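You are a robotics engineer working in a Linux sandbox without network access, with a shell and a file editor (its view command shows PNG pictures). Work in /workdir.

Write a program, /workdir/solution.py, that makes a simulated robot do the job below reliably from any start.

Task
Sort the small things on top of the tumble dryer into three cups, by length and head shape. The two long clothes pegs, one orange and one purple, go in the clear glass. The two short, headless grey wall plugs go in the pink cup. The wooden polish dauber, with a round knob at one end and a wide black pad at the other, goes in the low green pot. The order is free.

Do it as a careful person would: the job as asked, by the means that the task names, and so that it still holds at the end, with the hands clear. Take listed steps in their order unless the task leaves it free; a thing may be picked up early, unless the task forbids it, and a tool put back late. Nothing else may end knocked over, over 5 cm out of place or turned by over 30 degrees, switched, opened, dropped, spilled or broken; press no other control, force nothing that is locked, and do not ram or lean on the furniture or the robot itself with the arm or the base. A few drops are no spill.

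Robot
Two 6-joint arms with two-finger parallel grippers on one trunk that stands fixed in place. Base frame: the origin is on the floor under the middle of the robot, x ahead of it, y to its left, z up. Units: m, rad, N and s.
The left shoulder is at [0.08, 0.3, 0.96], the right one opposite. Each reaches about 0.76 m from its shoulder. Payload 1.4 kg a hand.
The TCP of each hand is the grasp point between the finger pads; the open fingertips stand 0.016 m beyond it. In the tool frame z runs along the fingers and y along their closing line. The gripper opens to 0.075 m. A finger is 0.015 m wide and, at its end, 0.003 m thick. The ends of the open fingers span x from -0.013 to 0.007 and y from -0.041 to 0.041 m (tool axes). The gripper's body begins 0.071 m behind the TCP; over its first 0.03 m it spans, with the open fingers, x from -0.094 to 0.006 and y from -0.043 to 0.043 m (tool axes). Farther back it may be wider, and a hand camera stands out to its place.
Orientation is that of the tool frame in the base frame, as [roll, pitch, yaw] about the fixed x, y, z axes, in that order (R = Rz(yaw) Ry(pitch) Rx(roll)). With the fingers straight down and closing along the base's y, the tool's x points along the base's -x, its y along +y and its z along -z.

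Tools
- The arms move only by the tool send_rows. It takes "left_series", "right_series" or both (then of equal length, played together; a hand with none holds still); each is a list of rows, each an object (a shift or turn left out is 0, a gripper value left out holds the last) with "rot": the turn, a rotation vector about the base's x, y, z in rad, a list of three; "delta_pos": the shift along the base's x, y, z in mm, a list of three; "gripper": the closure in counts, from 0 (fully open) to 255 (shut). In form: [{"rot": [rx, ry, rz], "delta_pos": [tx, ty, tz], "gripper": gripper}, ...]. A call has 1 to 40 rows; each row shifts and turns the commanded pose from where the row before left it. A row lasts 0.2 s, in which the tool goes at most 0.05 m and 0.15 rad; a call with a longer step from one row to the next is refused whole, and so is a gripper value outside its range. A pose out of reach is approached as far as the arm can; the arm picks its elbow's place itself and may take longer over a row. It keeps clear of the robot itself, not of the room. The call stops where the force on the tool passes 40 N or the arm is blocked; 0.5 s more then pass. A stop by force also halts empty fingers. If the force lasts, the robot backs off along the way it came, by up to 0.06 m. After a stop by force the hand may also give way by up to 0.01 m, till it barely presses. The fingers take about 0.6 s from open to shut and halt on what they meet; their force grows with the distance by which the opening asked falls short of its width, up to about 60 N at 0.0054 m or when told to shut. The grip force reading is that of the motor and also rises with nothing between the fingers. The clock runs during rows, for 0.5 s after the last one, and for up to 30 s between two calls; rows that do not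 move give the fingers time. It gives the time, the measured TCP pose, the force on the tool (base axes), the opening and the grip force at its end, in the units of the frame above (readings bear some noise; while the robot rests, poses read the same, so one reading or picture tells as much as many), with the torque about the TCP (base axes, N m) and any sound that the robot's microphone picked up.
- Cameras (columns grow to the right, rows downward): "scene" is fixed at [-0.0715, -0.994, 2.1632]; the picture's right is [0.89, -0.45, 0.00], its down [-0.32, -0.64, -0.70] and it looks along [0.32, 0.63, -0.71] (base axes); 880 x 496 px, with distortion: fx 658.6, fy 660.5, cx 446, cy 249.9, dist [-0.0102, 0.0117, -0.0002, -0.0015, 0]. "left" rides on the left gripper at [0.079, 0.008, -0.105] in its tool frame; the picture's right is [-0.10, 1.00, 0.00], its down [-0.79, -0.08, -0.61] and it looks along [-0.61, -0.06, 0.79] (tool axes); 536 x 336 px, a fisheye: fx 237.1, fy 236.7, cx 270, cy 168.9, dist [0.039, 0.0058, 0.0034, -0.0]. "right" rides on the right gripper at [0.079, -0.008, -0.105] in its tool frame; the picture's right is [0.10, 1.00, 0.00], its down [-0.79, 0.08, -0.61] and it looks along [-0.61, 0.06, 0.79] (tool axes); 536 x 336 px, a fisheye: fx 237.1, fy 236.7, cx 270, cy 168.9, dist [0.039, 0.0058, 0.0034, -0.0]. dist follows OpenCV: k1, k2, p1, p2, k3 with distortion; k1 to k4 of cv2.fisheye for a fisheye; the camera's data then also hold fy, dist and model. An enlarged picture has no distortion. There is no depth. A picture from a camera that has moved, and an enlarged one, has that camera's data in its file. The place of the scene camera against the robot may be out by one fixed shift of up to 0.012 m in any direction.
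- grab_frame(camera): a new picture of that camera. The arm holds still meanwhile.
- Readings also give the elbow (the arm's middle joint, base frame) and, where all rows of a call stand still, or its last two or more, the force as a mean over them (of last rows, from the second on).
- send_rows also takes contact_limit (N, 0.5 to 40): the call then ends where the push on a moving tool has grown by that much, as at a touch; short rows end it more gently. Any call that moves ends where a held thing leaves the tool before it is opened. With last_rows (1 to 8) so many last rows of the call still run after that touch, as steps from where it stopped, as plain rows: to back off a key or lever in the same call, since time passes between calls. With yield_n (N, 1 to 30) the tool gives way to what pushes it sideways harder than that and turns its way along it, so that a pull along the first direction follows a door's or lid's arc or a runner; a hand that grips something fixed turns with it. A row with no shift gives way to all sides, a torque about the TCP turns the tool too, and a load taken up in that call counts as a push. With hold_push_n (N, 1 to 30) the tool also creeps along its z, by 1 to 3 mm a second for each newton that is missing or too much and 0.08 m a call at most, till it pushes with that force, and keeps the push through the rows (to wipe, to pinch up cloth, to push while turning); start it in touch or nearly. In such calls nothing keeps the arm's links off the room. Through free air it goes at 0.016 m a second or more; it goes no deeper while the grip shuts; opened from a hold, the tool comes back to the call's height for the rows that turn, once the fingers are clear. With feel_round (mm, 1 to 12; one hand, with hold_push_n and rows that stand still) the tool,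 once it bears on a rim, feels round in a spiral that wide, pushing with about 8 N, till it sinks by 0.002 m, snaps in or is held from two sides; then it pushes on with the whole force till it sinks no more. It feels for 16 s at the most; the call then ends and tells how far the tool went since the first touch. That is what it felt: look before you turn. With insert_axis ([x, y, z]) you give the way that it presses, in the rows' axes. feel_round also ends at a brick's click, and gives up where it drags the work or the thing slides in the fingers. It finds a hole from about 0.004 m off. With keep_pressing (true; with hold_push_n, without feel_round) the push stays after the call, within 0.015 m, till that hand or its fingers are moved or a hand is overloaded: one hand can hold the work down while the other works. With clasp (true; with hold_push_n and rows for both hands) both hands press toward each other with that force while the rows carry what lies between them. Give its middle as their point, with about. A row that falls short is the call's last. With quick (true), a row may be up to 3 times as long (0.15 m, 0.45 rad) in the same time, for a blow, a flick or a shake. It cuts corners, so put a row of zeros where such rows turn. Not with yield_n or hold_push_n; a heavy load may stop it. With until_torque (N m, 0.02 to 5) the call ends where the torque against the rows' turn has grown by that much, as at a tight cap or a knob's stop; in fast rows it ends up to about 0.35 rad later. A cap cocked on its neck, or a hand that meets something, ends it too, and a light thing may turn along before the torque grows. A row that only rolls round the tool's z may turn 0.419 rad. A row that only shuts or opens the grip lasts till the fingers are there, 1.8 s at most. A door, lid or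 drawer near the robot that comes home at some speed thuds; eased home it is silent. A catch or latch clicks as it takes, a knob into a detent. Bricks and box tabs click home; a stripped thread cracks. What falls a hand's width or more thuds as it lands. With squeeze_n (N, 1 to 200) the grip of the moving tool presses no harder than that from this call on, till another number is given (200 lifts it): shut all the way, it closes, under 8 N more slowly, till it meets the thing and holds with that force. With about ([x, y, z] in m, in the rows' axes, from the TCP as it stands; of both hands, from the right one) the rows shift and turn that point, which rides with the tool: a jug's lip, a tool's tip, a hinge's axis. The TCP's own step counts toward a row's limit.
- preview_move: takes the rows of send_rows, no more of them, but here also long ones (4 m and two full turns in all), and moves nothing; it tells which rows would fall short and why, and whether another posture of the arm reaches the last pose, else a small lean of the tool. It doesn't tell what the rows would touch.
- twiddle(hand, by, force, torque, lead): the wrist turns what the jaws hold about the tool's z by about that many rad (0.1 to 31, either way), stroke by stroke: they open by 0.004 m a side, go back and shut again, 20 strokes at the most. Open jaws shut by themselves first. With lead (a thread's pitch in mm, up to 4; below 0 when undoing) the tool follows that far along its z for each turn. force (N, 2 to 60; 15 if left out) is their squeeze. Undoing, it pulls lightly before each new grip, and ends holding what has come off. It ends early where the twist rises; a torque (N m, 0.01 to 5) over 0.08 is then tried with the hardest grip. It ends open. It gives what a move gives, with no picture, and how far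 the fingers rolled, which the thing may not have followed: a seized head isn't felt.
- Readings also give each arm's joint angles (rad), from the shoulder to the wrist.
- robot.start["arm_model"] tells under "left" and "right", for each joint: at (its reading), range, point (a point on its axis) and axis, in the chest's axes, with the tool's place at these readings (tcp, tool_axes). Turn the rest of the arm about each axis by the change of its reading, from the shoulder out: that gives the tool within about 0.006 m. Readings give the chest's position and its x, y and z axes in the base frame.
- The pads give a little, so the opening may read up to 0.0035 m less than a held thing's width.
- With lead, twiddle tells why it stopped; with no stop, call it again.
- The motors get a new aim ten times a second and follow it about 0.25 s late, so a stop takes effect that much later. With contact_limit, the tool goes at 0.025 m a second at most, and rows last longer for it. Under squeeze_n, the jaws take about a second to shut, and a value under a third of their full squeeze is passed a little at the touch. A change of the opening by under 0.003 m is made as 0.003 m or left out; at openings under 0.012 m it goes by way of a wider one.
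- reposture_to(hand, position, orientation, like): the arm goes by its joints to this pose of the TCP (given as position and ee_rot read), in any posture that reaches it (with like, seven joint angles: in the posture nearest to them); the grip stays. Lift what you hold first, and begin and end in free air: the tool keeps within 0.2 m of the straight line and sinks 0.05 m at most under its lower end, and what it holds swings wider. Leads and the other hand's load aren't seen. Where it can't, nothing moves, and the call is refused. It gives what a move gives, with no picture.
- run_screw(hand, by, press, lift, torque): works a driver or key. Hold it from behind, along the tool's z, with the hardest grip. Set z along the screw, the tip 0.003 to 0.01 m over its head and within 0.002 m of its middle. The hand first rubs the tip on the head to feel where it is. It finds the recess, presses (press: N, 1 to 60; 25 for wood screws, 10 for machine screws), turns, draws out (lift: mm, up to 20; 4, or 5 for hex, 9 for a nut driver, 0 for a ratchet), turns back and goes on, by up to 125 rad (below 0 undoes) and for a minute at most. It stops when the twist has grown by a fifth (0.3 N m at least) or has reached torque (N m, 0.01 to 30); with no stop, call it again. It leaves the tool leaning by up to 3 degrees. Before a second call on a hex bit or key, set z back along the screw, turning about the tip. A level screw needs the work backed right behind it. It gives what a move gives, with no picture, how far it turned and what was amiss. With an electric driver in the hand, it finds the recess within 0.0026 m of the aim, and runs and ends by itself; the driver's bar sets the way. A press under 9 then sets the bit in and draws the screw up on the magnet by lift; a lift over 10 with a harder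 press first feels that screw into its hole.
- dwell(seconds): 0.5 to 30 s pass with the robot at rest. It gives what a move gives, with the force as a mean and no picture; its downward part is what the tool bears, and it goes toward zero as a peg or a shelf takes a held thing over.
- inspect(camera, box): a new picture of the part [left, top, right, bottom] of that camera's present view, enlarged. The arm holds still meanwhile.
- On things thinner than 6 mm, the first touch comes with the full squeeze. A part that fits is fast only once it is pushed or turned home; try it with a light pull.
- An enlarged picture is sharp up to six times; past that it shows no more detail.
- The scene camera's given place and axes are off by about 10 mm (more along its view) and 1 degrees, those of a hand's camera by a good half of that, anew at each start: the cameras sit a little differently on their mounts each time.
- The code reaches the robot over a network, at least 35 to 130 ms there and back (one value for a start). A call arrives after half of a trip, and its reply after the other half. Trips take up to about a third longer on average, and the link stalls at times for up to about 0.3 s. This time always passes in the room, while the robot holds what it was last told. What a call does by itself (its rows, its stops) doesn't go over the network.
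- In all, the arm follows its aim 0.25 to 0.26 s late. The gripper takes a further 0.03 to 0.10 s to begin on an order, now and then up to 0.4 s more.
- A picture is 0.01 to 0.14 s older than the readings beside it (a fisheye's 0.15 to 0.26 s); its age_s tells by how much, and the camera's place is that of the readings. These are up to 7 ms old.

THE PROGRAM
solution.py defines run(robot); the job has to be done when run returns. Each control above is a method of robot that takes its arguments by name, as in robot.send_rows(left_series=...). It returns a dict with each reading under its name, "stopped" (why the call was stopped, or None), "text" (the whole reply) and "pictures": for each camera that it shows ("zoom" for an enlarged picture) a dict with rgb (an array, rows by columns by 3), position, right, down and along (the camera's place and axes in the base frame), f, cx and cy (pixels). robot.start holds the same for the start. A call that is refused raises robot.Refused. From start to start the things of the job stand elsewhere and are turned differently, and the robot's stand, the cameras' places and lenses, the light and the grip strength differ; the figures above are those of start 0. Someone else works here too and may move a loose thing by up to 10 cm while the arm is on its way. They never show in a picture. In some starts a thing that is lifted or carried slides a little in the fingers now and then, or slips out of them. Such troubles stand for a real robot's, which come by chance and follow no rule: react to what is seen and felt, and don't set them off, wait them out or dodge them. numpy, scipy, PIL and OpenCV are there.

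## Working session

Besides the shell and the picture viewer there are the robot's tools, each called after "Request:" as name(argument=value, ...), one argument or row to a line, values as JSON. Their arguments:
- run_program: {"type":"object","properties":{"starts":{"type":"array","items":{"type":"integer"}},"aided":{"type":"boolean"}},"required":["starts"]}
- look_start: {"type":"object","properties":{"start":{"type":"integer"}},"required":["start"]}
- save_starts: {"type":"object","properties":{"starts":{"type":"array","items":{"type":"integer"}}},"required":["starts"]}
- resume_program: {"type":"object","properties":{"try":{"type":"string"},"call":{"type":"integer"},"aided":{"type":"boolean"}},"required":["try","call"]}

Start 0 reads:
clock: 0.0
left_position: [0.3975, 0.3014, 0.8856]
left_ee_rot: [3.136, 0.004, 3.138]
left_force: [-0.7, -0.2, -0.8]
left_ft_torque: [0.01, 0.01, 0.02]
left_width: 0.0749
left_grasp_force: 0.1
left_joint angles: [0.0, 0.464, 0.0, 1.627, 1.047, 1.576, -0.005]
left_elbow: [0.1981, 0.3001, 1.196]
right_position: [0.3985, -0.2998, 0.8849]
right_ee_rot: [3.136, 0.007, -3.138]
right_force: [0.2, 0.0, 0.3]
right_ft_torque: [0.0, -0.03, 0.03]
right_width: 0.0749
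right_grasp_force: 0.1
right_joint angles: [-0.002, 0.466, 0.0, 1.627, 1.042, 1.566, -0.005]
right_elbow: [0.1989, -0.3, 1.1961]
chest position: [-0.0001, -0.0001, 0.9598]
chest axes: [[1.0, 0.0, 0.0], [0.0, 1.0, 0.0], [0.0, 0.0, 1.0]]
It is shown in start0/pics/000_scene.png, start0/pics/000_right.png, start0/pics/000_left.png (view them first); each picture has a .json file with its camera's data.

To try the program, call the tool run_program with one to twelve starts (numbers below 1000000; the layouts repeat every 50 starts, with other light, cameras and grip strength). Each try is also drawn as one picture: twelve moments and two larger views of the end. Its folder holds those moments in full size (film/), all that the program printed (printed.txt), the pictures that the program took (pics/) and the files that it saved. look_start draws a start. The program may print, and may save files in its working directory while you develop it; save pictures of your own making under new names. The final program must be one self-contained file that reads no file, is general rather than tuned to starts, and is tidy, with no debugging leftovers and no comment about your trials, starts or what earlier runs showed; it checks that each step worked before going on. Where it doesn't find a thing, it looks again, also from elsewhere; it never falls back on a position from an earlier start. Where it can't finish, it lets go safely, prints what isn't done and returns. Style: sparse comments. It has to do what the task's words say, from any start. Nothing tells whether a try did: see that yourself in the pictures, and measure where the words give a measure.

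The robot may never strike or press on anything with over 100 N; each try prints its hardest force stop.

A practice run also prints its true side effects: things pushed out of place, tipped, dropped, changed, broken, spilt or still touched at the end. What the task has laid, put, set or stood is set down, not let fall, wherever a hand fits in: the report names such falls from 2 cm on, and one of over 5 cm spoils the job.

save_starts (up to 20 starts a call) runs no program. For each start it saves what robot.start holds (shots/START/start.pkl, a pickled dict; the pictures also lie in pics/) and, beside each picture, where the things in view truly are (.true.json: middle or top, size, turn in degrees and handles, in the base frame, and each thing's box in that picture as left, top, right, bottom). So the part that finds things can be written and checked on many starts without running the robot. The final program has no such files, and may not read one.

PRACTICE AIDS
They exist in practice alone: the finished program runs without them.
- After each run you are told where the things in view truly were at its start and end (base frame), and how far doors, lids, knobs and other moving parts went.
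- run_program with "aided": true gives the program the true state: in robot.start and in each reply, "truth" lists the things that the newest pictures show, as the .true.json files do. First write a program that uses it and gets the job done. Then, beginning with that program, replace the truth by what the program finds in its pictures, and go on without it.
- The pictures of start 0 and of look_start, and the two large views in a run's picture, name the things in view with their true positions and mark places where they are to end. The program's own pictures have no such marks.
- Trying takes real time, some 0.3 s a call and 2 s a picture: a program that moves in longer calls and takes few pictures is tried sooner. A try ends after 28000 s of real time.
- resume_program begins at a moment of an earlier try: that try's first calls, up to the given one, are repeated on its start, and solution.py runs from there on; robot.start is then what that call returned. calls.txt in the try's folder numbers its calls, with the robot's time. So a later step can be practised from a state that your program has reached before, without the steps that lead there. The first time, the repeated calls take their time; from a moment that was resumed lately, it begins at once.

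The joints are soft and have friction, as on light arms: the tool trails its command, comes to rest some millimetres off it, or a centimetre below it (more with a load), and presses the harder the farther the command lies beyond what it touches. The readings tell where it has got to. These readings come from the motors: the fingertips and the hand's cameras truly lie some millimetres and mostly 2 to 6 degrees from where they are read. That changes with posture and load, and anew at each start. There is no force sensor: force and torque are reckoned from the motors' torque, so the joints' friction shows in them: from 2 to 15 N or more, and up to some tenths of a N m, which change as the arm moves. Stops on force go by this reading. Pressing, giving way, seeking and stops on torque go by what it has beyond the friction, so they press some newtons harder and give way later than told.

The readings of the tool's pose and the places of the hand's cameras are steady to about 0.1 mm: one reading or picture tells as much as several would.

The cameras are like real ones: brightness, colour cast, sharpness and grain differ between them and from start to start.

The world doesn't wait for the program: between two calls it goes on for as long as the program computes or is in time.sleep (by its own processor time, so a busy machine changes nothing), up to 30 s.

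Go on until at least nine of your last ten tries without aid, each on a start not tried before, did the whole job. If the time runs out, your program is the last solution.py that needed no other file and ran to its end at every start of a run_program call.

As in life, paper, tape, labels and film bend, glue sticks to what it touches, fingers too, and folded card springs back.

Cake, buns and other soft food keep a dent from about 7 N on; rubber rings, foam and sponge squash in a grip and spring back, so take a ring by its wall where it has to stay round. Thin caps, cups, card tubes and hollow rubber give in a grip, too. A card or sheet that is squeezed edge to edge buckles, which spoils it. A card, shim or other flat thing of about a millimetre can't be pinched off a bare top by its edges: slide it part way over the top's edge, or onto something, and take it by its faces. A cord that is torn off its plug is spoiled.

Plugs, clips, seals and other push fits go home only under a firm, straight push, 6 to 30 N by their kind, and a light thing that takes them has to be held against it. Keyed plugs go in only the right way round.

```bash
cd /workdir; ls -laR . | head -50; for f in start0/pics/*.json; do echo $f; cat $f; echo; done; nproc; free -g; python -c "import cv2, scipy, numpy, sys; print(cv2.__version__, scipy.__version__, numpy.__version__, sys.version)"
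```

```text
.:
total 16
drwxr-xr-x  4 agent agent 4096 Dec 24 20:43 .
drwxr-xr-x 22 root  root  4096 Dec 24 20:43 ..
drwxr-xr-x  2 agent agent 4096 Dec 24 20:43 pics
drwxr-xr-x  3 agent agent 4096 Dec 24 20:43 start0

./pics:
total 8
drwxr-xr-x 2 agent agent 4096 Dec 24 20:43 .
drwxr-xr-x 4 agent agent 4096 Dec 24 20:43 ..

./start0:
total 12
drwxr-xr-x 3 agent agent 4096 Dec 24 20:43 .
drwxr-xr-x 4 agent agent 4096 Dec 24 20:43 ..
drwxr-xr-x 2 agent agent 4096 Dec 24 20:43 pics

./start0/pics:
total 1312
drwxr-xr-x 2 agent agent   4096 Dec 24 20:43 .
drwxr-xr-x 3 agent agent   4096 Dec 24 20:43 ..
-rw-r--r-- 1 agent agent    270 Jan  1  1970 000_left.json
-rw-r--r-- 1 agent agent 291486 Jan  1  1970 000_left.png
-rw-r--r-- 1 agent agent    270 Jan  1  1970 000_right.json
-rw-r--r-- 1 agent agent 274706 Jan  1  1970 000_right.png
-rw-r--r-- 1 agent agent    279 Jan  1  1970 000_scene.json
-rw-r--r-- 1 agent agent 747113 Jan  1  1970 000_scene.png
start0/pics/000_left.json
{"position": [0.3182, 0.309, 0.9902], "right": [0.1014, 0.9948, 0.0064], "down": [0.7847, -0.0838, 0.6142], "along": [0.6115, -0.0573, -0.7892], "f": 237.1, "cx": 270.0, "cy": 168.9, "fy": 236.7, "dist": [0.039, 0.0058, 0.0034, -0.0], "model": "fisheye", "age_s": 0.226}
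start0/pics/000_right.json
{"position": [0.3185, -0.3082, 0.9893], "right": [-0.1015, 0.9949, 0.0052], "down": [0.7824, 0.0767, 0.618], "along": [0.6144, 0.0668, -0.7862], "f": 237.1, "cx": 270.0, "cy": 168.9, "fy": 236.7, "dist": [0.039, 0.0058, 0.0034, -0.0], "model": "fisheye", "age_s": 0.187}
start0/pics/000_scene.json
{"position": [-0.0715, -0.994, 2.1632], "right": [0.8937, -0.4486, 0.0], "down": [-0.3189, -0.6353, -0.7034], "along": [0.3156, 0.6286, -0.7108], "f": 658.6, "cx": 446.0, "cy": 249.9, "fy": 660.5, "dist": [-0.0102, 0.0117, -0.0002, -0.0015, 0], "model": "radial", "age_s": 0.112}
2
               total        used        free      shared  buff/cache   available
Mem:               3           0           3           0           0           3
Swap:              0           0           0
4.12.0 1.16.1 2.3.5 3.13.15 (main, Aug  5 2026, 12:25:43) [GCC 15.3.0]
```

View /workdir/start0/pics/000_scene.png

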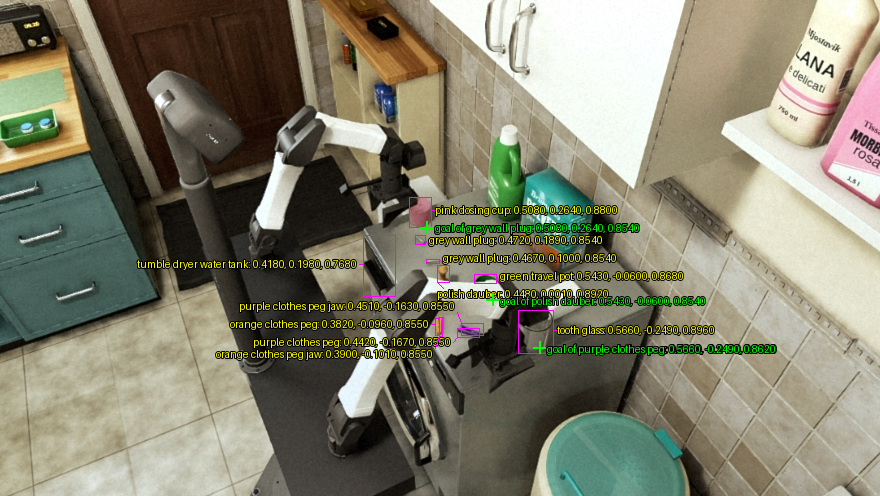

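View /workdir/start0/pics/000_right.png

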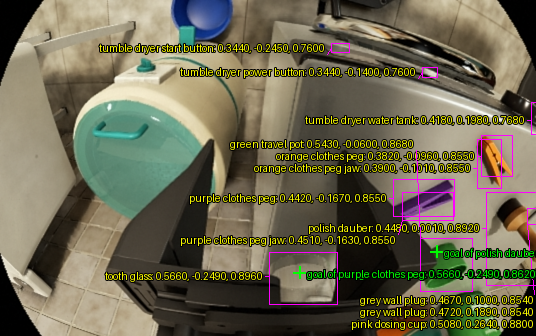

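View /workdir/start0/pics/000_left.png

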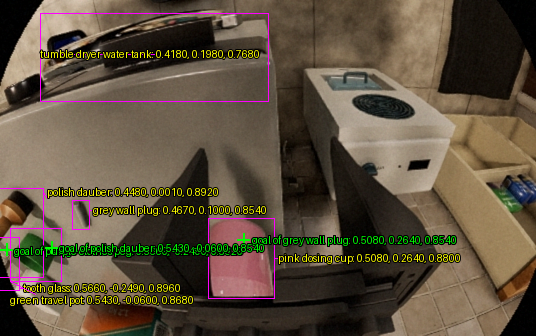

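Request:
save_starts(
  starts=[0,1,2,3,4,5,6,7,8,9,10,11,12,13,14,15,16,17,18,19],
)

```text
shots/0: start.pkl, pics/000_scene.true.json, pics/000_right.true.json, pics/000_left.true.json
shots/1: start.pkl, pics/000_scene.true.json, pics/000_right.true.json, pics/000_left.true.json
shots/2: start.pkl, pics/000_scene.true.json, pics/000_right.true.json, pics/000_left.true.json
shots/3: start.pkl, pics/000_scene.true.json, pics/000_right.true.json, pics/000_left.true.json
shots/4: start.pkl, pics/000_scene.true.json, pics/000_right.true.json, pics/000_left.true.json
shots/5: start.pkl, pics/000_scene.true.json, pics/000_right.true.json, pics/000_left.true.json
shots/6: start.pkl, pics/000_scene.true.json, pics/000_right.true.json, pics/000_left.true.json
shots/7: start.pkl, pics/000_scene.true.json, pics/000_right.true.json, pics/000_left.true.json
shots/8: start.pkl, pics/000_scene.true.json, pics/000_right.true.json, pics/000_left.true.json
shots/9: start.pkl, pics/000_scene.true.json, pics/000_right.true.json, pics/000_left.true.json
shots/10: start.pkl, pics/000_scene.true.json, pics/000_right.true.json, pics/000_left.true.json
start 11: the simulator could not run this start; take another
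shots/12: start.pkl, pics/000_scene.true.json, pics/000_right.true.json, pics/000_left.true.json
shots/13: start.pkl, pics/000_scene.true.json, pics/000_right.true.json, pics/000_left.true.json
shots/14: start.pkl, pics/000_scene.true.json, pics/000_right.true.json, pics/000_left.true.json
shots/15: start.pkl, pics/000_scene.true.json, pics/000_right.true.json, pics/000_left.true.json
shots/16: start.pkl, pics/000_scene.true.json, pics/000_right.true.json, pics/000_left.true.json
shots/17: start.pkl, pics/000_scene.true.json, pics/000_right.true.json, pics/000_left.true.json
shots/18: start.pkl, pics/000_scene.true.json, pics/000_right.true.json, pics/000_left.true.json
shots/19: start.pkl, pics/000_scene.true.json, pics/000_right.true.json, pics/000_left.true.json
```

```bash
cd /workdir; ls -R shots/0; cat shots/0/pics/000_scene.true.json; echo; python -c "
import pickle,pprint
d=pickle.load(open('shots/0/start.pkl','rb'))
for k,v in d.items():
    if k=='pictures':
        for c,p in v.items():
            print(c,{a:(b if a!='rgb' else b.shape) for a,b in p.items()})
    else: print(k, v)
"
```

```text
shots/0:
pics
start.pkl

shots/0/pics:
000_left.json
000_left.png
000_left.true.json
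000_right.json
000_right.png
000_right.true.json
000_scene.json
000_scene.png
000_scene.true.json
{"time_s": 0.0, "things": [{"name": "grey wall plug", "centre": [0.467, 0.1, 0.854], "size": [0.008, 0.036, 0.008], "yaw": 72.0, "tilt": 0, "foot_top_z": [0.85, 0.858], "box": [426, 259, 439, 263]}, {"name": "dose cup", "top": [0.508, 0.264, 0.854], "size": [0.038, 0.038], "yaw": 109.0}, {"name": "grey wall plug", "centre": [0.472, 0.189, 0.854], "size": [0.008, 0.036, 0.008], "yaw": -162.0, "tilt": 0, "foot_top_z": [0.85, 0.858], "box": [415, 235, 425, 244]}, {"name": "orange clothes peg", "centre": [0.382, -0.096, 0.855], "size": [0.072, 0.009, 0.011], "yaw": 64.0, "tilt": 0, "foot_top_z": [0.85, 0.861], "box": [435, 318, 439, 335]}, {"name": "tooth glass", "top": [0.566, -0.249, 0.862], "size": [0.049, 0.049], "yaw": 65.0}, {"name": "purple clothes peg", "centre": [0.442, -0.167, 0.855], "size": [0.072, 0.009, 0.011], "yaw": 126.0, "tilt": 0, "foot_top_z": [0.85, 0.861], "box": [457, 328, 479, 337]}, {"name": "polish dauber", "centre": [0.448, 0.001, 0.892], "size": [0.036, 0.036, 0.085], "yaw": -142.0, "tilt": 0, "foot_top_z": [0.85, 0.935], "box": [437, 265, 449, 282]}, {"name": "travel pot", "top": [0.543, -0.06, 0.854], "size": [0.038, 0.038], "yaw": 62.0}, {"name": "pink dosing cup", "centre": [0.508, 0.264, 0.88], "size": [0.068, 0.066, 0.06], "yaw": 109.0, "tilt": 0, "foot_top_z": [0.85, 0.91], "box": [409, 197, 431, 227]}, {"name": "tumble dryer start button", "centre": [0.344, -0.245, 0.76], "handles": [[0.342, -0.245, 0.76]], "moves": "slides", "axis": [1.0, 0.0, 0.0], "now": -0.0, "shut_open": [0.0, 0.002]}, {"name": "purple clothes peg jaw", "centre": [0.451, -0.163, 0.855], "handles": [[0.436, -0.137, 0.855]], "moves": "turns", "axis": [0.0, 0.0, 1.0], "pivot":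 [0.446, -0.164, 0.855], "now": -0.0, "shut_open": [0.0, 20.0], "box": [461, 323, 483, 335]}, {"name": "tumble dryer water tank", "centre": [0.418, 0.198, 0.768], "handles": [[0.322, 0.2, 0.751]], "moves": "slides", "axis": [-1.0, 0.0, 0.0], "now": 0.0, "shut_open": [0.0, 0.2], "box": [363, 235, 395, 296]}, {"name": "tooth glass", "centre": [0.566, -0.249, 0.896], "size": [0.08, 0.078, 0.092], "yaw": 65.0, "tilt": 0, "foot_top_z": [0.85, 0.942], "box": [518, 310, 553, 353]}, {"name": "orange clothes peg jaw", "centre": [0.39, -0.101, 0.855], "handles": [[0.407, -0.076, 0.855]], "moves": "turns", "axis": [0.0, 0.0, 1.0], "pivot": [0.387, -0.098, 0.855], "now": -0.0, "shut_open": [0.0, 20.0], "box": [439, 317, 442, 336]}, {"name": "tumble dryer power button", "centre": [0.344, -0.14, 0.76], "handles": [[0.342, -0.14, 0.76]], "moves": "slides", "axis": [1.0, 0.0, 0.0], "now": -0.0, "shut_open": [0.0, 0.002]}, {"name": "green travel pot", "centre": [0.543, -0.06, 0.868], "size": [0.06, 0.058, 0.035], "yaw": 62.0, "tilt": 0, "foot_top_z": [0.85, 0.885], "box": [474, 274, 496, 283]}]}
stopped None
text clock: 0.0
left_position: [0.3975, 0.3014, 0.8856]
left_ee_rot: [3.136, 0.004, 3.138]
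left_force: [-0.7, -0.2, -0.8]
left_ft_torque: [0.01, 0.01, 0.02]
left_width: 0.0749
left_grasp_force: 0.1
left_joint angles: [0.0, 0.464, 0.0, 1.627, 1.047, 1.576, -0.005]
left_elbow: [0.1981, 0.3001, 1.196]
right_position: [0.3985, -0.2998, 0.8849]
right_ee_rot: [3.136, 0.007, -3.138]
right_force: [0.2, 0.0, 0.3]
right_ft_torque: [0.0, -0.03, 0.03]
right_width: 0.0749
right_grasp_force: 0.1
right_joint angles: [-0.002, 0.466, 0.0, 1.627, 1.042, 1.566, -0.005]
right_elbow: [0.1989, -0.3, 1.1961]
chest position: [-0.0001, -0.0001, 0.9598]
chest axes: [[1.0, 0.0, 0.0], [0.0, 1.0, 0.0], [0.0, 0.0, 1.0]]
clock 0.0
left_position [0.3975, 0.3014, 0.8856]
left_ee_rot [3.136, 0.004, 3.138]
left_force [-0.7, -0.2, -0.8]
left_ft_torque [0.01, 0.01, 0.02]
left_width 0.0749
left_grasp_force 0.1
left_joint angles [0.0, 0.464, 0.0, 1.627, 1.047, 1.576, -0.005]
left_elbow [0.1981, 0.3001, 1.196]
right_position [0.3985, -0.2998, 0.8849]
right_ee_rot [3.136, 0.007, -3.138]
right_force [0.2, 0.0, 0.3]
right_ft_torque [0.0, -0.03, 0.03]
right_width 0.0749
right_grasp_force 0.1
right_joint angles [-0.002, 0.466, 0.0, 1.627, 1.042, 1.566, -0.005]
right_elbow [0.1989, -0.3, 1.1961]
chest position [-0.0001, -0.0001, 0.9598]
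chest axes [[1.0, 0.0, 0.0], [0.0, 1.0, 0.0], [0.0, 0.0, 1.0]]
scene {'position': array([-0.0715, -0.994 ,  2.1632]), 'right': array([ 0.8937, -0.4486,  0.    ]), 'down': array([-0.3189, -0.6353, -0.7034]), 'along': array([ 0.3156,  0.6286, -0.7108]), 'f': 658.6, 'cx': 446.0, 'cy': 249.9, 'fy': 660.5, 'dist': array([-0.0102,  0.0117, -0.0002, -0.0015,  0.    ]), 'model': 'radial', 'age_s': 0.112, 'rgb': (496, 880, 3)}
right {'position': array([ 0.3185, -0.3082,  0.9893]), 'right': array([-0.1015,  0.9949,  0.0052]), 'down': array([0.7824, 0.0767, 0.618 ]), 'along': array([ 0.6144,  0.0668, -0.7862]), 'f': 237.1, 'cx': 270.0, 'cy': 168.9, 'fy': 236.7, 'dist': array([ 0.039 ,  0.0058,  0.0034, -0.    ]), 'model': 'fisheye', 'age_s': 0.187, 'rgb': (336, 536, 3)}
left {'position': array([0.3182, 0.309 , 0.9902]), 'right': array([0.1014, 0.9948, 0.0064]), 'down': array([ 0.7847, -0.0838,  0.6142]), 'along': array([ 0.6115, -0.0573, -0.7892]), 'f': 237.1, 'cx': 270.0, 'cy': 168.9, 'fy': 236.7, 'dist': array([ 0.039 ,  0.0058,  0.0034, -0.    ]), 'model': 'fisheye', 'age_s': 0.226, 'rgb': (336, 536, 3)}
arm_model {'left': {'at': [-0.00052, 0.46478, 0.0, 1.62682, 1.04685, 1.57638, -0.00471], 'range': [[-2.58309, 3.01942], [-1.53589, 2.05949], [0.0, 0.0], [0.03491, 3.05433], [-1.53589, 1.53589], [0.03491, 3.10669], [-2.05949, 2.05949]], 'point': [[0.06, 0.3, -0.0409], [0.08, 0.3, 0.0], [0.08, 0.3, 0.0], [0.1983, 0.3, 0.236], [0.4407, 0.3002, 0.1661], [0.4804, 0.3002, 0.0922], [0.441, 0.3004, 0.0568]], 'axis': [[0.0, 0.0, -1.0], [-0.0005, 1.0, 0.0], [0.0, 0.0, 0.0], [-0.0005, 1.0, 0.0], [-0.0005, 1.0, 0.0], [1.0, 0.0005, 0.003], [-0.003, -0.0056, 1.0]], 'slides': [False, False, False, False, False, False, False], 'tcp': [0.3974, 0.3013, -0.0743], 'tool_axes': [[-1.0, 0.0042, -0.003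], [0.0042, 1.0, 0.0056], [0.003, 0.0056, -1.0]]}, 'right': {'at': [-0.0014, 0.46635, 0.0, 1.62734, 1.04179, 1.56504, -0.00506], 'range': [[-2.58309, 3.01942], [-1.53589, 2.05949], [0.0, 0.0], [0.03491, 3.05433], [-1.53589, 1.53589], [0.03491, 3.10669], [-2.05949, 2.05949]], 'point': [[0.06, -0.3, -0.0409], [0.08, -0.3, 0.0], [0.08, -0.3, 0.0], [0.1987, -0.3002, 0.2358], [0.4409, -0.3005, 0.1655], [0.4809, -0.3006, 0.0917], [0.4416, -0.3003, 0.0562]], 'axis': [[0.0, 0.0, 1.0], [0.0014, 1.0, 0.0], [0.0, 0.0, 0.0], [0.0014, 1.0, 0.0], [0.0014, 1.0, 0.0], [-1.0, 0.0014, -0.0062], [0.0062, 0.0058, -1.0]], 'slides': [False, False, False, False, False, False, False], 'tcp': [0.3984, -0.2998, -0.0751], 'tool_axes': [[-1.0, -0.0037, -0.0062], [-0.0037, 1.0, 0.0057], [0.0062, 0.0058, -1.0]]}}
```

View /workdir/shots/0/pics/000_scene.png

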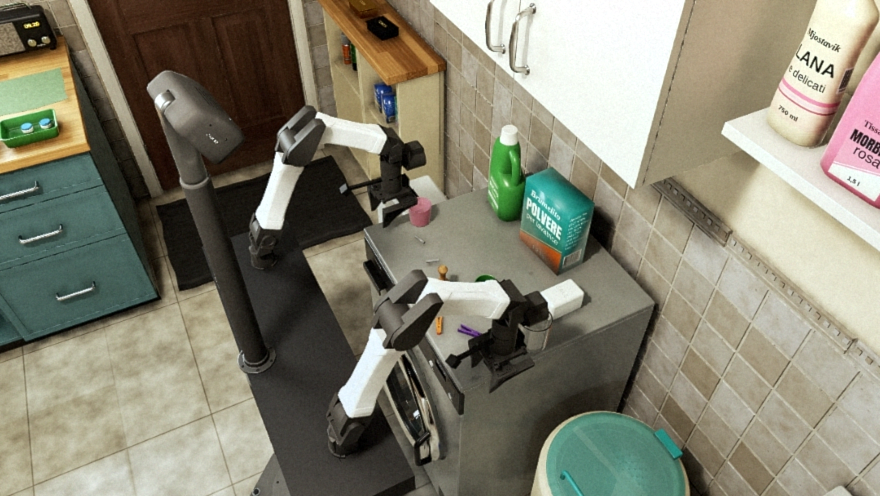

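```bash
cd /workdir; mkdir -p dev; cat > dev/lay.py <<'E'
import json,glob,pickle,sys
import numpy as np
for s in sorted(int(p.split('/')[1]) for p in glob.glob('shots/*')):
    T={}
    for c in ('scene','left','right'):
        try: th=json.load(open(f'shots/{s}/pics/000_{c}.true.json'))['things']
        except: continue
        for t in th:
            if 'centre' in t and 'size' in t: T[(t['name'],tuple(t['centre']))]=t
    d=pickle.load(open(f'shots/{s}/start.pkl','rb'))
    print('start',s,d['left_position'],d['right_position'],d['chest position'],d['pictures']['scene']['position'])
    for k in sorted(T):
        t=T[k]; print('   ',t['name'],t['centre'],t['size'],t['yaw'],t['tilt'],t['foot_top_z'])
E
python dev/lay.py
python - <<'E'
import cv2,numpy as np
ims=[cv2.imread(f'/workdir/shots/{s}/pics/000_scene.png') for s in (1,2,3,4,5,6)]
cv2.imwrite('/workdir/dev/m.png',np.vstack([np.hstack(ims[i:i+2]) for i in (0,2,4)]))
E
```

```text
start 0 [0.3975, 0.3014, 0.8856] [0.3985, -0.2998, 0.8849] [-0.0001, -0.0001, 0.9598] [-0.0715 -0.994   2.1632]
    green travel pot [0.543, -0.06, 0.868] [0.06, 0.058, 0.035] 62.0 0 [0.85, 0.885]
    grey wall plug [0.467, 0.1, 0.854] [0.008, 0.036, 0.008] 72.0 0 [0.85, 0.858]
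    grey wall plug [0.472, 0.189, 0.854] [0.008, 0.036, 0.008] -162.0 0 [0.85, 0.858]
    orange clothes peg [0.382, -0.096, 0.855] [0.072, 0.009, 0.011] 64.0 0 [0.85, 0.861]
    pink dosing cup [0.508, 0.264, 0.88] [0.068, 0.066, 0.06] 109.0 0 [0.85, 0.91]
    polish dauber [0.448, 0.001, 0.892] [0.036, 0.036, 0.085] -142.0 0 [0.85, 0.935]
    purple clothes peg [0.442, -0.167, 0.855] [0.072, 0.009, 0.011] 126.0 0 [0.85, 0.861]
    tooth glass [0.566, -0.249, 0.896] [0.08, 0.078, 0.092] 65.0 0 [0.85, 0.942]
start 1 [0.3984, 0.3005, 0.8857] [0.3985, -0.3004, 0.8847] [-0.0, -0.0001, 0.96] [0.0803 0.3445 1.6257]
    green travel pot [0.561, 0.085, 0.868] [0.06, 0.058, 0.035] 166.0 0 [0.85, 0.885]
    grey wall plug [0.317, 0.153, 0.854] [0.008, 0.036, 0.008] 177.0 0 [0.85, 0.858]
    grey wall plug [0.522, 0.197, 0.854] [0.008, 0.036, 0.008] 7.0 0 [0.85, 0.858]
    orange clothes peg [0.53, -0.169, 0.855] [0.072, 0.009, 0.011] 63.0 0 [0.85, 0.861]
    pink dosing cup [0.594, 0.193, 0.88] [0.068, 0.066, 0.06] -32.0 0 [0.85, 0.91]
    polish dauber [0.528, 0.006, 0.892] [0.036, 0.036, 0.085] 141.0 0 [0.85, 0.935]
    purple clothes peg [0.466, -0.194, 0.855] [0.072, 0.009, 0.011] 62.0 0 [0.85, 0.861]
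    salt block [0.724, -0.19, 0.88] [0.06, 0.1, 0.06] -88.0 0 [0.85, 0.91]
start 2 [0.3985, 0.3028, 0.885] [0.3951, -0.3006, 0.8843] [-0.0, -0.0001, 0.96] [0.1766 0.9877 2.1875]
    grey wall plug [0.422, 0.173, 0.854] [0.008, 0.036, 0.008] 55.0 0 [0.85, 0.858]
    grey wall plug [0.462, -0.052, 0.854] [0.008, 0.036, 0.008] 96.0 0 [0.85, 0.858]
    orange clothes peg [0.387, -0.223, 0.855] [0.072, 0.009, 0.011] 167.0 0 [0.85, 0.861]
    pink dosing cup [0.622, 0.145, 0.88] [0.068, 0.066, 0.06] -169.0 0 [0.85, 0.91]
    polish dauber [0.528, -0.113, 0.892] [0.036, 0.036, 0.085] -157.0 0 [0.85, 0.935]
    purple clothes peg [0.387, -0.124, 0.855] [0.072, 0.009, 0.011] -162.0 0 [0.85, 0.861]
    tooth glass [0.62, -0.184, 0.896] [0.08, 0.078, 0.092] 67.0 0 [0.85, 0.942]
start 3 [0.3999, 0.3015, 0.8864] [0.3987, -0.3018, 0.8842] [0.0, -0.0001, 0.96] [0.6634 0.4985 1.5914]
    green travel pot [0.657, -0.076, 0.868] [0.06, 0.058, 0.035] 64.0 0 [0.85, 0.885]
    grey wall plug [0.427, 0.108, 0.854] [0.008, 0.036, 0.008] -76.0 0 [0.85, 0.858]
    grey wall plug [0.57, 0.164, 0.854] [0.008, 0.036, 0.008] -42.0 0 [0.85, 0.858]
    orange clothes peg [0.456, -0.204, 0.855] [0.072, 0.009, 0.011] 142.0 0 [0.85, 0.861]
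    polish dauber [0.567, -0.138, 0.892] [0.036, 0.036, 0.085] 170.0 0 [0.85, 0.935]
    purple clothes peg [0.513, -0.225, 0.855] [0.072, 0.009, 0.011] 82.0 0 [0.85, 0.861]
    tooth glass [0.59, -0.22, 0.896] [0.08, 0.078, 0.092] -5.0 0 [0.85, 0.942]
start 4 [0.3973, 0.2967, 0.8856] [0.3968, -0.2998, 0.8847] [-0.0001, -0.0, 0.96] [0.74   0.6729 1.4849]
    grey wall plug [0.521, 0.159, 0.854] [0.008, 0.036, 0.008] 92.0 0 [0.85, 0.858]
    grey wall plug [0.526, 0.127, 0.854] [0.008, 0.036, 0.008] -109.0 0 [0.85, 0.858]
    orange clothes peg [0.52, -0.015, 0.855] [0.072, 0.009, 0.011] -141.0 0 [0.85, 0.861]
    pink dosing cup [0.622, 0.163, 0.88] [0.068, 0.066, 0.06] 118.0 0 [0.85, 0.91]
    polish dauber [0.701, 0.013, 0.892] [0.036, 0.036, 0.085] 83.0 0 [0.85, 0.935]
    purple clothes peg [0.466, -0.185, 0.855] [0.072, 0.009, 0.011] 83.0 0 [0.85, 0.861]
    tooth glass [0.617, -0.077, 0.896] [0.08, 0.078, 0.092] 82.0 0 [0.85, 0.942]
start 5 [0.3974, 0.2979, 0.8846] [0.4977, -0.2996, 0.8751] [0.0002, 0.0, 0.96] [ 0.1222 -1.1572  2.0279]
    green travel pot [0.581, -0.104, 0.868] [0.06, 0.058, 0.035] 155.0 0 [0.85, 0.885]
    grey wall plug [0.409, 0.238, 0.854] [0.008, 0.036, 0.008] 71.0 0 [0.85, 0.858]
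    grey wall plug [0.448, 0.121, 0.854] [0.008, 0.036, 0.008] 81.0 0 [0.85, 0.858]
    orange clothes peg [0.401, -0.154, 0.855] [0.072, 0.009, 0.011] 174.0 0 [0.85, 0.861]
    pink dosing cup [0.538, 0.21, 0.88] [0.068, 0.066, 0.06] 137.0 0 [0.85, 0.91]
    polish dauber [0.481, 0.016, 0.892] [0.036, 0.036, 0.085] -42.0 0 [0.85, 0.935]
    purple clothes peg [0.459, -0.093, 0.855] [0.072, 0.009, 0.011] 59.0 0 [0.85, 0.861]
    salt block [0.735, -0.24, 0.88] [0.06, 0.1, 0.06] -88.0 0 [0.85, 0.91]
    tooth glass [0.439, -0.251, 0.896] [0.08, 0.078, 0.092] 150.0 0 [0.85, 0.942]
start 6 [0.3979, 0.3027, 0.8859] [0.3984, -0.2981, 0.8843] [0.0001, 0.0, 0.96] [ 0.4127 -0.5286  1.6776]
    green travel pot [0.716, 0.109, 0.868] [0.06, 0.058, 0.035] 144.0 0 [0.85, 0.885]
    grey wall plug [0.461, 0.227, 0.854] [0.008, 0.036, 0.008] -130.0 0 [0.85, 0.858]
    orange clothes peg [0.58, -0.153, 0.855] [0.072, 0.009, 0.011] 163.0 0 [0.85, 0.861]
    pink dosing cup [0.584, 0.221, 0.88] [0.068, 0.066, 0.06] 28.0 0 [0.85, 0.91]
    polish dauber [0.566, 0.121, 0.892] [0.036, 0.036, 0.085] -97.0 0 [0.85, 0.935]
    purple clothes peg [0.376, -0.092, 0.855] [0.072, 0.009, 0.011] -47.0 0 [0.85, 0.861]
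    tooth glass [0.575, 0.024, 0.896] [0.08, 0.078, 0.092] -130.0 0 [0.85, 0.942]
start 7 [0.3989, 0.2973, 0.8913] [0.3994, -0.2981, 0.8894] [0.0, -0.0001, 0.9601] [ 0.6564 -0.9418  1.6393]
    grey wall plug [0.435, 0.236, 0.854] [0.008, 0.036, 0.008] 4.0 0 [0.85, 0.858]
    grey wall plug [0.513, 0.281, 0.854] [0.008, 0.036, 0.008] 103.0 0 [0.85, 0.858]
    orange clothes peg [0.497, -0.015, 0.855] [0.072, 0.009, 0.011] -153.0 0 [0.85, 0.861]
    pink dosing cup [0.609, 0.206, 0.88] [0.068, 0.066, 0.06] -115.0 0 [0.85, 0.91]
    polish dauber [0.562, 0.049, 0.892] [0.036, 0.036, 0.085] -156.0 0 [0.85, 0.935]
    purple clothes peg [0.446, -0.191, 0.855] [0.072, 0.009, 0.011] 167.0 0 [0.85, 0.861]
    tooth glass [0.616, -0.135, 0.896] [0.08, 0.078, 0.092] -64.0 0 [0.85, 0.942]
start 8 [0.3977, 0.2975, 0.8862] [0.3975, -0.3028, 0.8845] [-0.0001, -0.0001, 0.9601] [ 0.4963 -0.4988  1.6624]
    grey wall plug [0.411, 0.292, 0.854] [0.008, 0.036, 0.008] 118.0 0 [0.85, 0.858]
    grey wall plug [0.435, 0.167, 0.854] [0.008, 0.036, 0.008] -69.0 0 [0.85, 0.858]
    orange clothes peg [0.399, -0.069, 0.855] [0.072, 0.009, 0.011] 1.0 0 [0.85, 0.861]
    pink dosing cup [0.531, 0.261, 0.88] [0.068, 0.066, 0.06] 168.0 0 [0.85, 0.91]
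    polish dauber [0.513, 0.159, 0.892] [0.036, 0.036, 0.085] -134.0 0 [0.85, 0.935]
    purple clothes peg [0.503, -0.172, 0.855] [0.072, 0.009, 0.011] -104.0 0 [0.85, 0.861]
    tooth glass [0.597, -0.185, 0.896] [0.08, 0.078, 0.092] -113.0 0 [0.85, 0.942]
start 9 [0.3983, 0.2999, 0.8861] [0.309, -0.3025, 0.8848] [0.0002, 0.0001, 0.96] [ 0.6036 -0.4985  1.6119]
    green travel pot [0.506, 0.07, 0.868] [0.06, 0.058, 0.035] 27.0 0 [0.85, 0.885]
    grey wall plug [0.388, 0.245, 0.854] [0.008, 0.036, 0.008] 161.0 0 [0.85, 0.858]
    grey wall plug [0.397, 0.16, 0.854] [0.008, 0.036, 0.008] 84.0 0 [0.85, 0.858]
    orange clothes peg [0.356, 0.038, 0.855] [0.072, 0.009, 0.011] -101.0 0 [0.85, 0.861]
    pink dosing cup [0.48, 0.229, 0.88] [0.068, 0.066, 0.06] -34.0 0 [0.85, 0.91]
    polish dauber [0.423, 0.05, 0.892] [0.036, 0.036, 0.085] 170.0 0 [0.85, 0.935]
    purple clothes peg [0.374, -0.19, 0.855] [0.072, 0.009, 0.011] 157.0 0 [0.85, 0.861]
    tooth glass [0.527, -0.254, 0.896] [0.08, 0.078, 0.092] 72.0 0 [0.85, 0.942]
start 10 [0.3969, 0.3027, 0.8854] [0.397, -0.3028, 0.8846] [-0.0001, 0.0002, 0.96] [ 0.4994 -0.5471  1.7078]
    grey wall plug [0.474, 0.145, 0.854] [0.008, 0.036, 0.008] -81.0 0 [0.85, 0.858]
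    grey wall plug [0.541, 0.183, 0.854] [0.008, 0.036, 0.008] -168.0 0 [0.85, 0.858]
    orange clothes peg [0.459, 0.017, 0.855] [0.072, 0.009, 0.011] -33.0 0 [0.85, 0.861]
    pink dosing cup [0.744, 0.254, 0.88] [0.068, 0.066, 0.06] 57.0 0 [0.85, 0.91]
    polish dauber [0.651, 0.078, 0.892] [0.036, 0.036, 0.085] 62.0 0 [0.85, 0.935]
    purple clothes peg [0.521, -0.195, 0.855] [0.072, 0.009, 0.011] 99.0 0 [0.85, 0.861]
    tooth glass [0.659, -0.041, 0.896] [0.08, 0.078, 0.092] 42.0 0 [0.85, 0.942]
start 12 [0.3972, 0.2996, 0.8862] [0.306, -0.3019, 0.8844] [0.0, 0.0001, 0.9598] [ 0.6196 -0.557   1.5906]
    grey wall plug [0.426, 0.176, 0.854] [0.008, 0.036, 0.008] -51.0 0 [0.85, 0.858]
    grey wall plug [0.501, 0.065, 0.854] [0.008, 0.036, 0.008] 158.0 0 [0.85, 0.858]
    orange clothes peg [0.502, -0.107, 0.855] [0.072, 0.009, 0.011] 125.0 0 [0.85, 0.861]
    pink dosing cup [0.568, 0.218, 0.88] [0.068, 0.066, 0.06] -5.0 0 [0.85, 0.91]
    polish dauber [0.573, -0.148, 0.892] [0.036, 0.036, 0.085] 151.0 0 [0.85, 0.935]
    purple clothes peg [0.504, -0.198, 0.855] [0.072, 0.009, 0.011] -147.0 0 [0.85, 0.861]
    tooth glass [0.49, -0.298, 0.896] [0.08, 0.078, 0.092] 151.0 0 [0.85, 0.942]
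start 13 [0.3976, 0.2972, 0.8856] [0.3978, -0.3008, 0.8842] [-0.0001, -0.0001, 0.96] [ 0.0808 -0.5609  1.9667]
    grey wall plug [0.429, 0.332, 0.854] [0.008, 0.036, 0.008] -23.0 0 [0.85, 0.858]
    grey wall plug [0.579, 0.197, 0.854] [0.008, 0.036, 0.008] 121.0 0 [0.85, 0.858]
    orange clothes peg [0.448, -0.06, 0.855] [0.072, 0.009, 0.011] 111.0 0 [0.85, 0.861]
    pink dosing cup [0.56, 0.31, 0.88] [0.068, 0.066, 0.06] 7.0 0 [0.85, 0.91]
    polish dauber [0.582, 0.075, 0.892] [0.036, 0.036, 0.085] -179.0 0 [0.85, 0.935]
    purple clothes peg [0.432, 0.051, 0.855] [0.072, 0.009, 0.011] -87.0 0 [0.85, 0.861]
    tooth glass [0.598, -0.06, 0.896] [0.08, 0.078, 0.092] 1.0 0 [0.85, 0.942]
start 14 [0.3158, 0.5558, 0.8858] [0.399, -0.3015, 0.8843] [0.0002, 0.0, 0.9603] [0.1784 0.7264 1.6454]
    grey wall plug [0.413, 0.156, 0.854] [0.008, 0.036, 0.008] 154.0 0 [0.85, 0.858]
    grey wall plug [0.468, 0.29, 0.854] [0.008, 0.036, 0.008] -7.0 0 [0.85, 0.858]
    orange clothes peg [0.426, -0.137, 0.855] [0.072, 0.009, 0.011] -170.0 0 [0.85, 0.861]
    polish dauber [0.568, 0.089, 0.892] [0.036, 0.036, 0.085] -52.0 0 [0.85, 0.935]
    purple clothes peg [0.487, -0.183, 0.855] [0.072, 0.009, 0.011] -19.0 0 [0.85, 0.861]
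    salt block [0.747, -0.19, 0.88] [0.06, 0.1, 0.06] -88.0 0 [0.85, 0.91]
    tooth glass [0.703, -0.081, 0.896] [0.08, 0.078, 0.092] -176.0 0 [0.85, 0.942]
start 15 [0.3991, 0.2995, 0.8866] [0.3978, -0.2999, 0.8855] [0.0001, -0.0, 0.96] [0.5269 0.5456 1.7019]
    grey wall plug [0.478, 0.142, 0.854] [0.008, 0.036, 0.008] -37.0 0 [0.85, 0.858]
    grey wall plug [0.566, 0.262, 0.854] [0.008, 0.036, 0.008] -63.0 0 [0.85, 0.858]
    orange clothes peg [0.431, -0.079, 0.855] [0.072, 0.009, 0.011] -113.0 0 [0.85, 0.861]
    pink dosing cup [0.746, 0.219, 0.88] [0.068, 0.066, 0.06] 57.0 0 [0.85, 0.91]
    polish dauber [0.582, 0.098, 0.892] [0.036, 0.036, 0.085] 144.0 0 [0.85, 0.935]
    purple clothes peg [0.448, -0.252, 0.855] [0.072, 0.009, 0.011] -53.0 0 [0.85, 0.861]
    tooth glass [0.628, -0.24, 0.896] [0.08, 0.078, 0.092] 86.0 0 [0.85, 0.942]
start 16 [0.3965, 0.3023, 0.8861] [0.3973, -0.3025, 0.8842] [-0.0001, -0.0, 0.9599] [ 0.691  -0.6088  1.5085]
    grey wall plug [0.431, 0.149, 0.854] [0.008, 0.036, 0.008] -28.0 0 [0.85, 0.858]
    grey wall plug [0.434, 0.282, 0.854] [0.008, 0.036, 0.008] -154.0 0 [0.85, 0.858]
    orange clothes peg [0.464, -0.062, 0.855] [0.072, 0.009, 0.011] 124.0 0 [0.85, 0.861]
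    pink dosing cup [0.59, 0.238, 0.88] [0.068, 0.066, 0.06] -73.0 0 [0.85, 0.91]
    polish dauber [0.482, 0.085, 0.892] [0.036, 0.036, 0.085] -78.0 0 [0.85, 0.935]
    purple clothes peg [0.383, -0.044, 0.855] [0.072, 0.009, 0.011] 174.0 0 [0.85, 0.861]
    tooth glass [0.579, -0.166, 0.896] [0.08, 0.078, 0.092] -65.0 0 [0.85, 0.942]
start 17 [0.3939, 0.2994, 0.8913] [0.3936, -0.2972, 0.8844] [0.0, -0.0, 0.9601] [0.6925 0.6544 1.4118]
    grey wall plug [0.486, 0.27, 0.854] [0.008, 0.036, 0.008] 159.0 0 [0.85, 0.858]
    grey wall plug [0.494, 0.211, 0.854] [0.008, 0.036, 0.008] 134.0 0 [0.85, 0.858]
    orange clothes peg [0.534, -0.033, 0.855] [0.072, 0.009, 0.011] 71.0 0 [0.85, 0.861]
    pink dosing cup [0.564, 0.132, 0.88] [0.068, 0.066, 0.06] -15.0 0 [0.85, 0.91]
    polish dauber [0.592, 0.016, 0.892] [0.036, 0.036, 0.085] -21.0 0 [0.85, 0.935]
    purple clothes peg [0.548, -0.217, 0.855] [0.072, 0.009, 0.011] -99.0 0 [0.85, 0.861]
    tooth glass [0.624, -0.207, 0.896] [0.08, 0.078, 0.092] -76.0 0 [0.85, 0.942]
start 18 [0.397, 0.3001, 0.8858] [0.3981, -0.3009, 0.8849] [0.0001, 0.0001, 0.9601] [-0.1193 -0.9095  2.2518]
    grey wall plug [0.388, 0.149, 0.854] [0.008, 0.036, 0.008] -12.0 0 [0.85, 0.858]
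    grey wall plug [0.503, 0.09, 0.854] [0.008, 0.036, 0.008] 11.0 0 [0.85, 0.858]
    orange clothes peg [0.491, -0.067, 0.855] [0.072, 0.009, 0.011] 56.0 0 [0.85, 0.861]
    pink dosing cup [0.677, 0.264, 0.88] [0.068, 0.066, 0.06] -21.0 0 [0.85, 0.91]
    polish dauber [0.609, -0.044, 0.892] [0.036, 0.036, 0.085] -41.0 0 [0.85, 0.935]
    purple clothes peg [0.38, -0.225, 0.855] [0.072, 0.009, 0.011] 28.0 0 [0.85, 0.861]
    tooth glass [0.595, -0.175, 0.896] [0.08, 0.078, 0.092] 45.0 0 [0.85, 0.942]
start 19 [0.3962, 0.2983, 0.8939] [0.399, -0.2997, 0.8859] [0.0, -0.0, 0.96] [ 0.6072 -0.911   1.7027]
    grey wall plug [0.428, 0.145, 0.854] [0.008, 0.036, 0.008] 40.0 0 [0.85, 0.858]
    grey wall plug [0.43, 0.244, 0.854] [0.008, 0.036, 0.008] -122.0 0 [0.85, 0.858]
    orange clothes peg [0.441, 0.031, 0.855] [0.072, 0.009, 0.011] -134.0 0 [0.85, 0.861]
    pink dosing cup [0.54, 0.253, 0.88] [0.068, 0.066, 0.06] 89.0 0 [0.85, 0.91]
    polish dauber [0.49, 0.143, 0.892] [0.036, 0.036, 0.085] -71.0 0 [0.85, 0.935]
    purple clothes peg [0.463, -0.193, 0.855] [0.072, 0.009, 0.011] -121.0 0 [0.85, 0.861]
    tooth glass [0.585, -0.124, 0.896] [0.08, 0.078, 0.092] 172.0 0 [0.85, 0.942]
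```

View /workdir/dev/m.png

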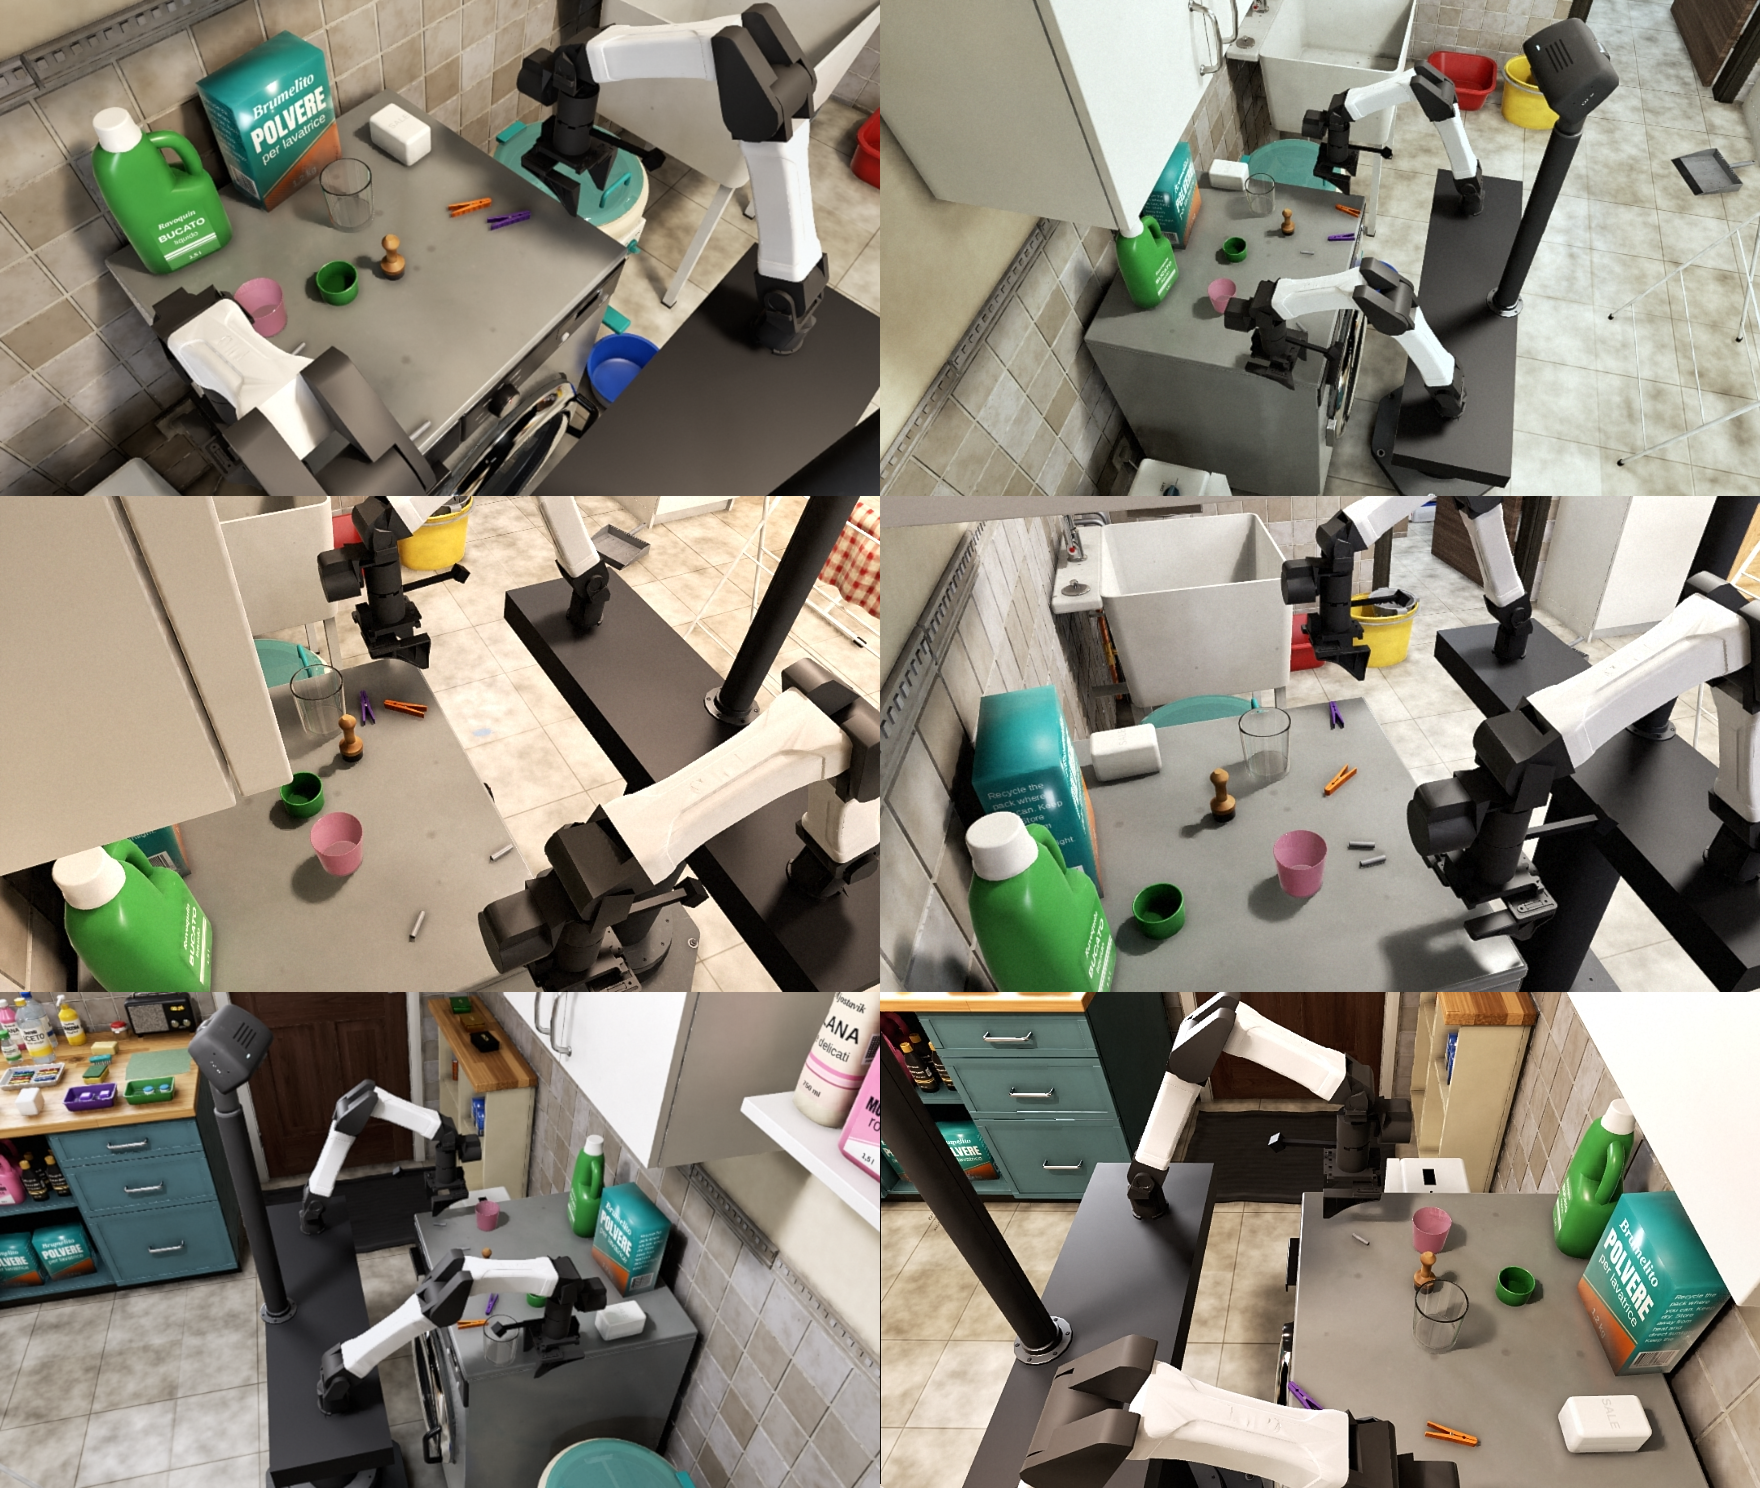

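Request:
save_starts(
  starts=[20,21,22,23,24,25,26,27,28,29,30,31,32,33,34,35,36,37,38,39],
)

```text
shots/20: start.pkl, pics/000_scene.true.json, pics/000_right.true.json, pics/000_left.true.json
shots/21: start.pkl, pics/000_scene.true.json, pics/000_right.true.json, pics/000_left.true.json
shots/22: start.pkl, pics/000_scene.true.json, pics/000_right.true.json, pics/000_left.true.json
shots/23: start.pkl, pics/000_scene.true.json, pics/000_right.true.json, pics/000_left.true.json
shots/24: start.pkl, pics/000_scene.true.json, pics/000_right.true.json, pics/000_left.true.json
shots/25: start.pkl, pics/000_scene.true.json, pics/000_right.true.json, pics/000_left.true.json
shots/26: start.pkl, pics/000_scene.true.json, pics/000_right.true.json, pics/000_left.true.json
shots/27: start.pkl, pics/000_scene.true.json, pics/000_right.true.json, pics/000_left.true.json
shots/28: start.pkl, pics/000_scene.true.json, pics/000_right.true.json, pics/000_left.true.json
shots/29: start.pkl, pics/000_scene.true.json, pics/000_right.true.json, pics/000_left.true.json
shots/30: start.pkl, pics/000_scene.true.json, pics/000_right.true.json, pics/000_left.true.json
shots/31: start.pkl, pics/000_scene.true.json, pics/000_right.true.json, pics/000_left.true.json
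shots/32: start.pkl, pics/000_scene.true.json, pics/000_right.true.json, pics/000_left.true.json
shots/33: start.pkl, pics/000_scene.true.json, pics/000_right.true.json, pics/000_left.true.json
shots/34: start.pkl, pics/000_scene.true.json, pics/000_right.true.json, pics/000_left.true.json
shots/35: start.pkl, pics/000_scene.true.json, pics/000_right.true.json, pics/000_left.true.json
shots/36: start.pkl, pics/000_scene.true.json, pics/000_right.true.json, pics/000_left.true.json
shots/37: start.pkl, pics/000_scene.true.json, pics/000_right.true.json, pics/000_left.true.json
shots/38: start.pkl, pics/000_scene.true.json, pics/000_right.true.json, pics/000_left.true.json
shots/39: start.pkl, pics/000_scene.true.json, pics/000_right.true.json, pics/000_left.true.json
```

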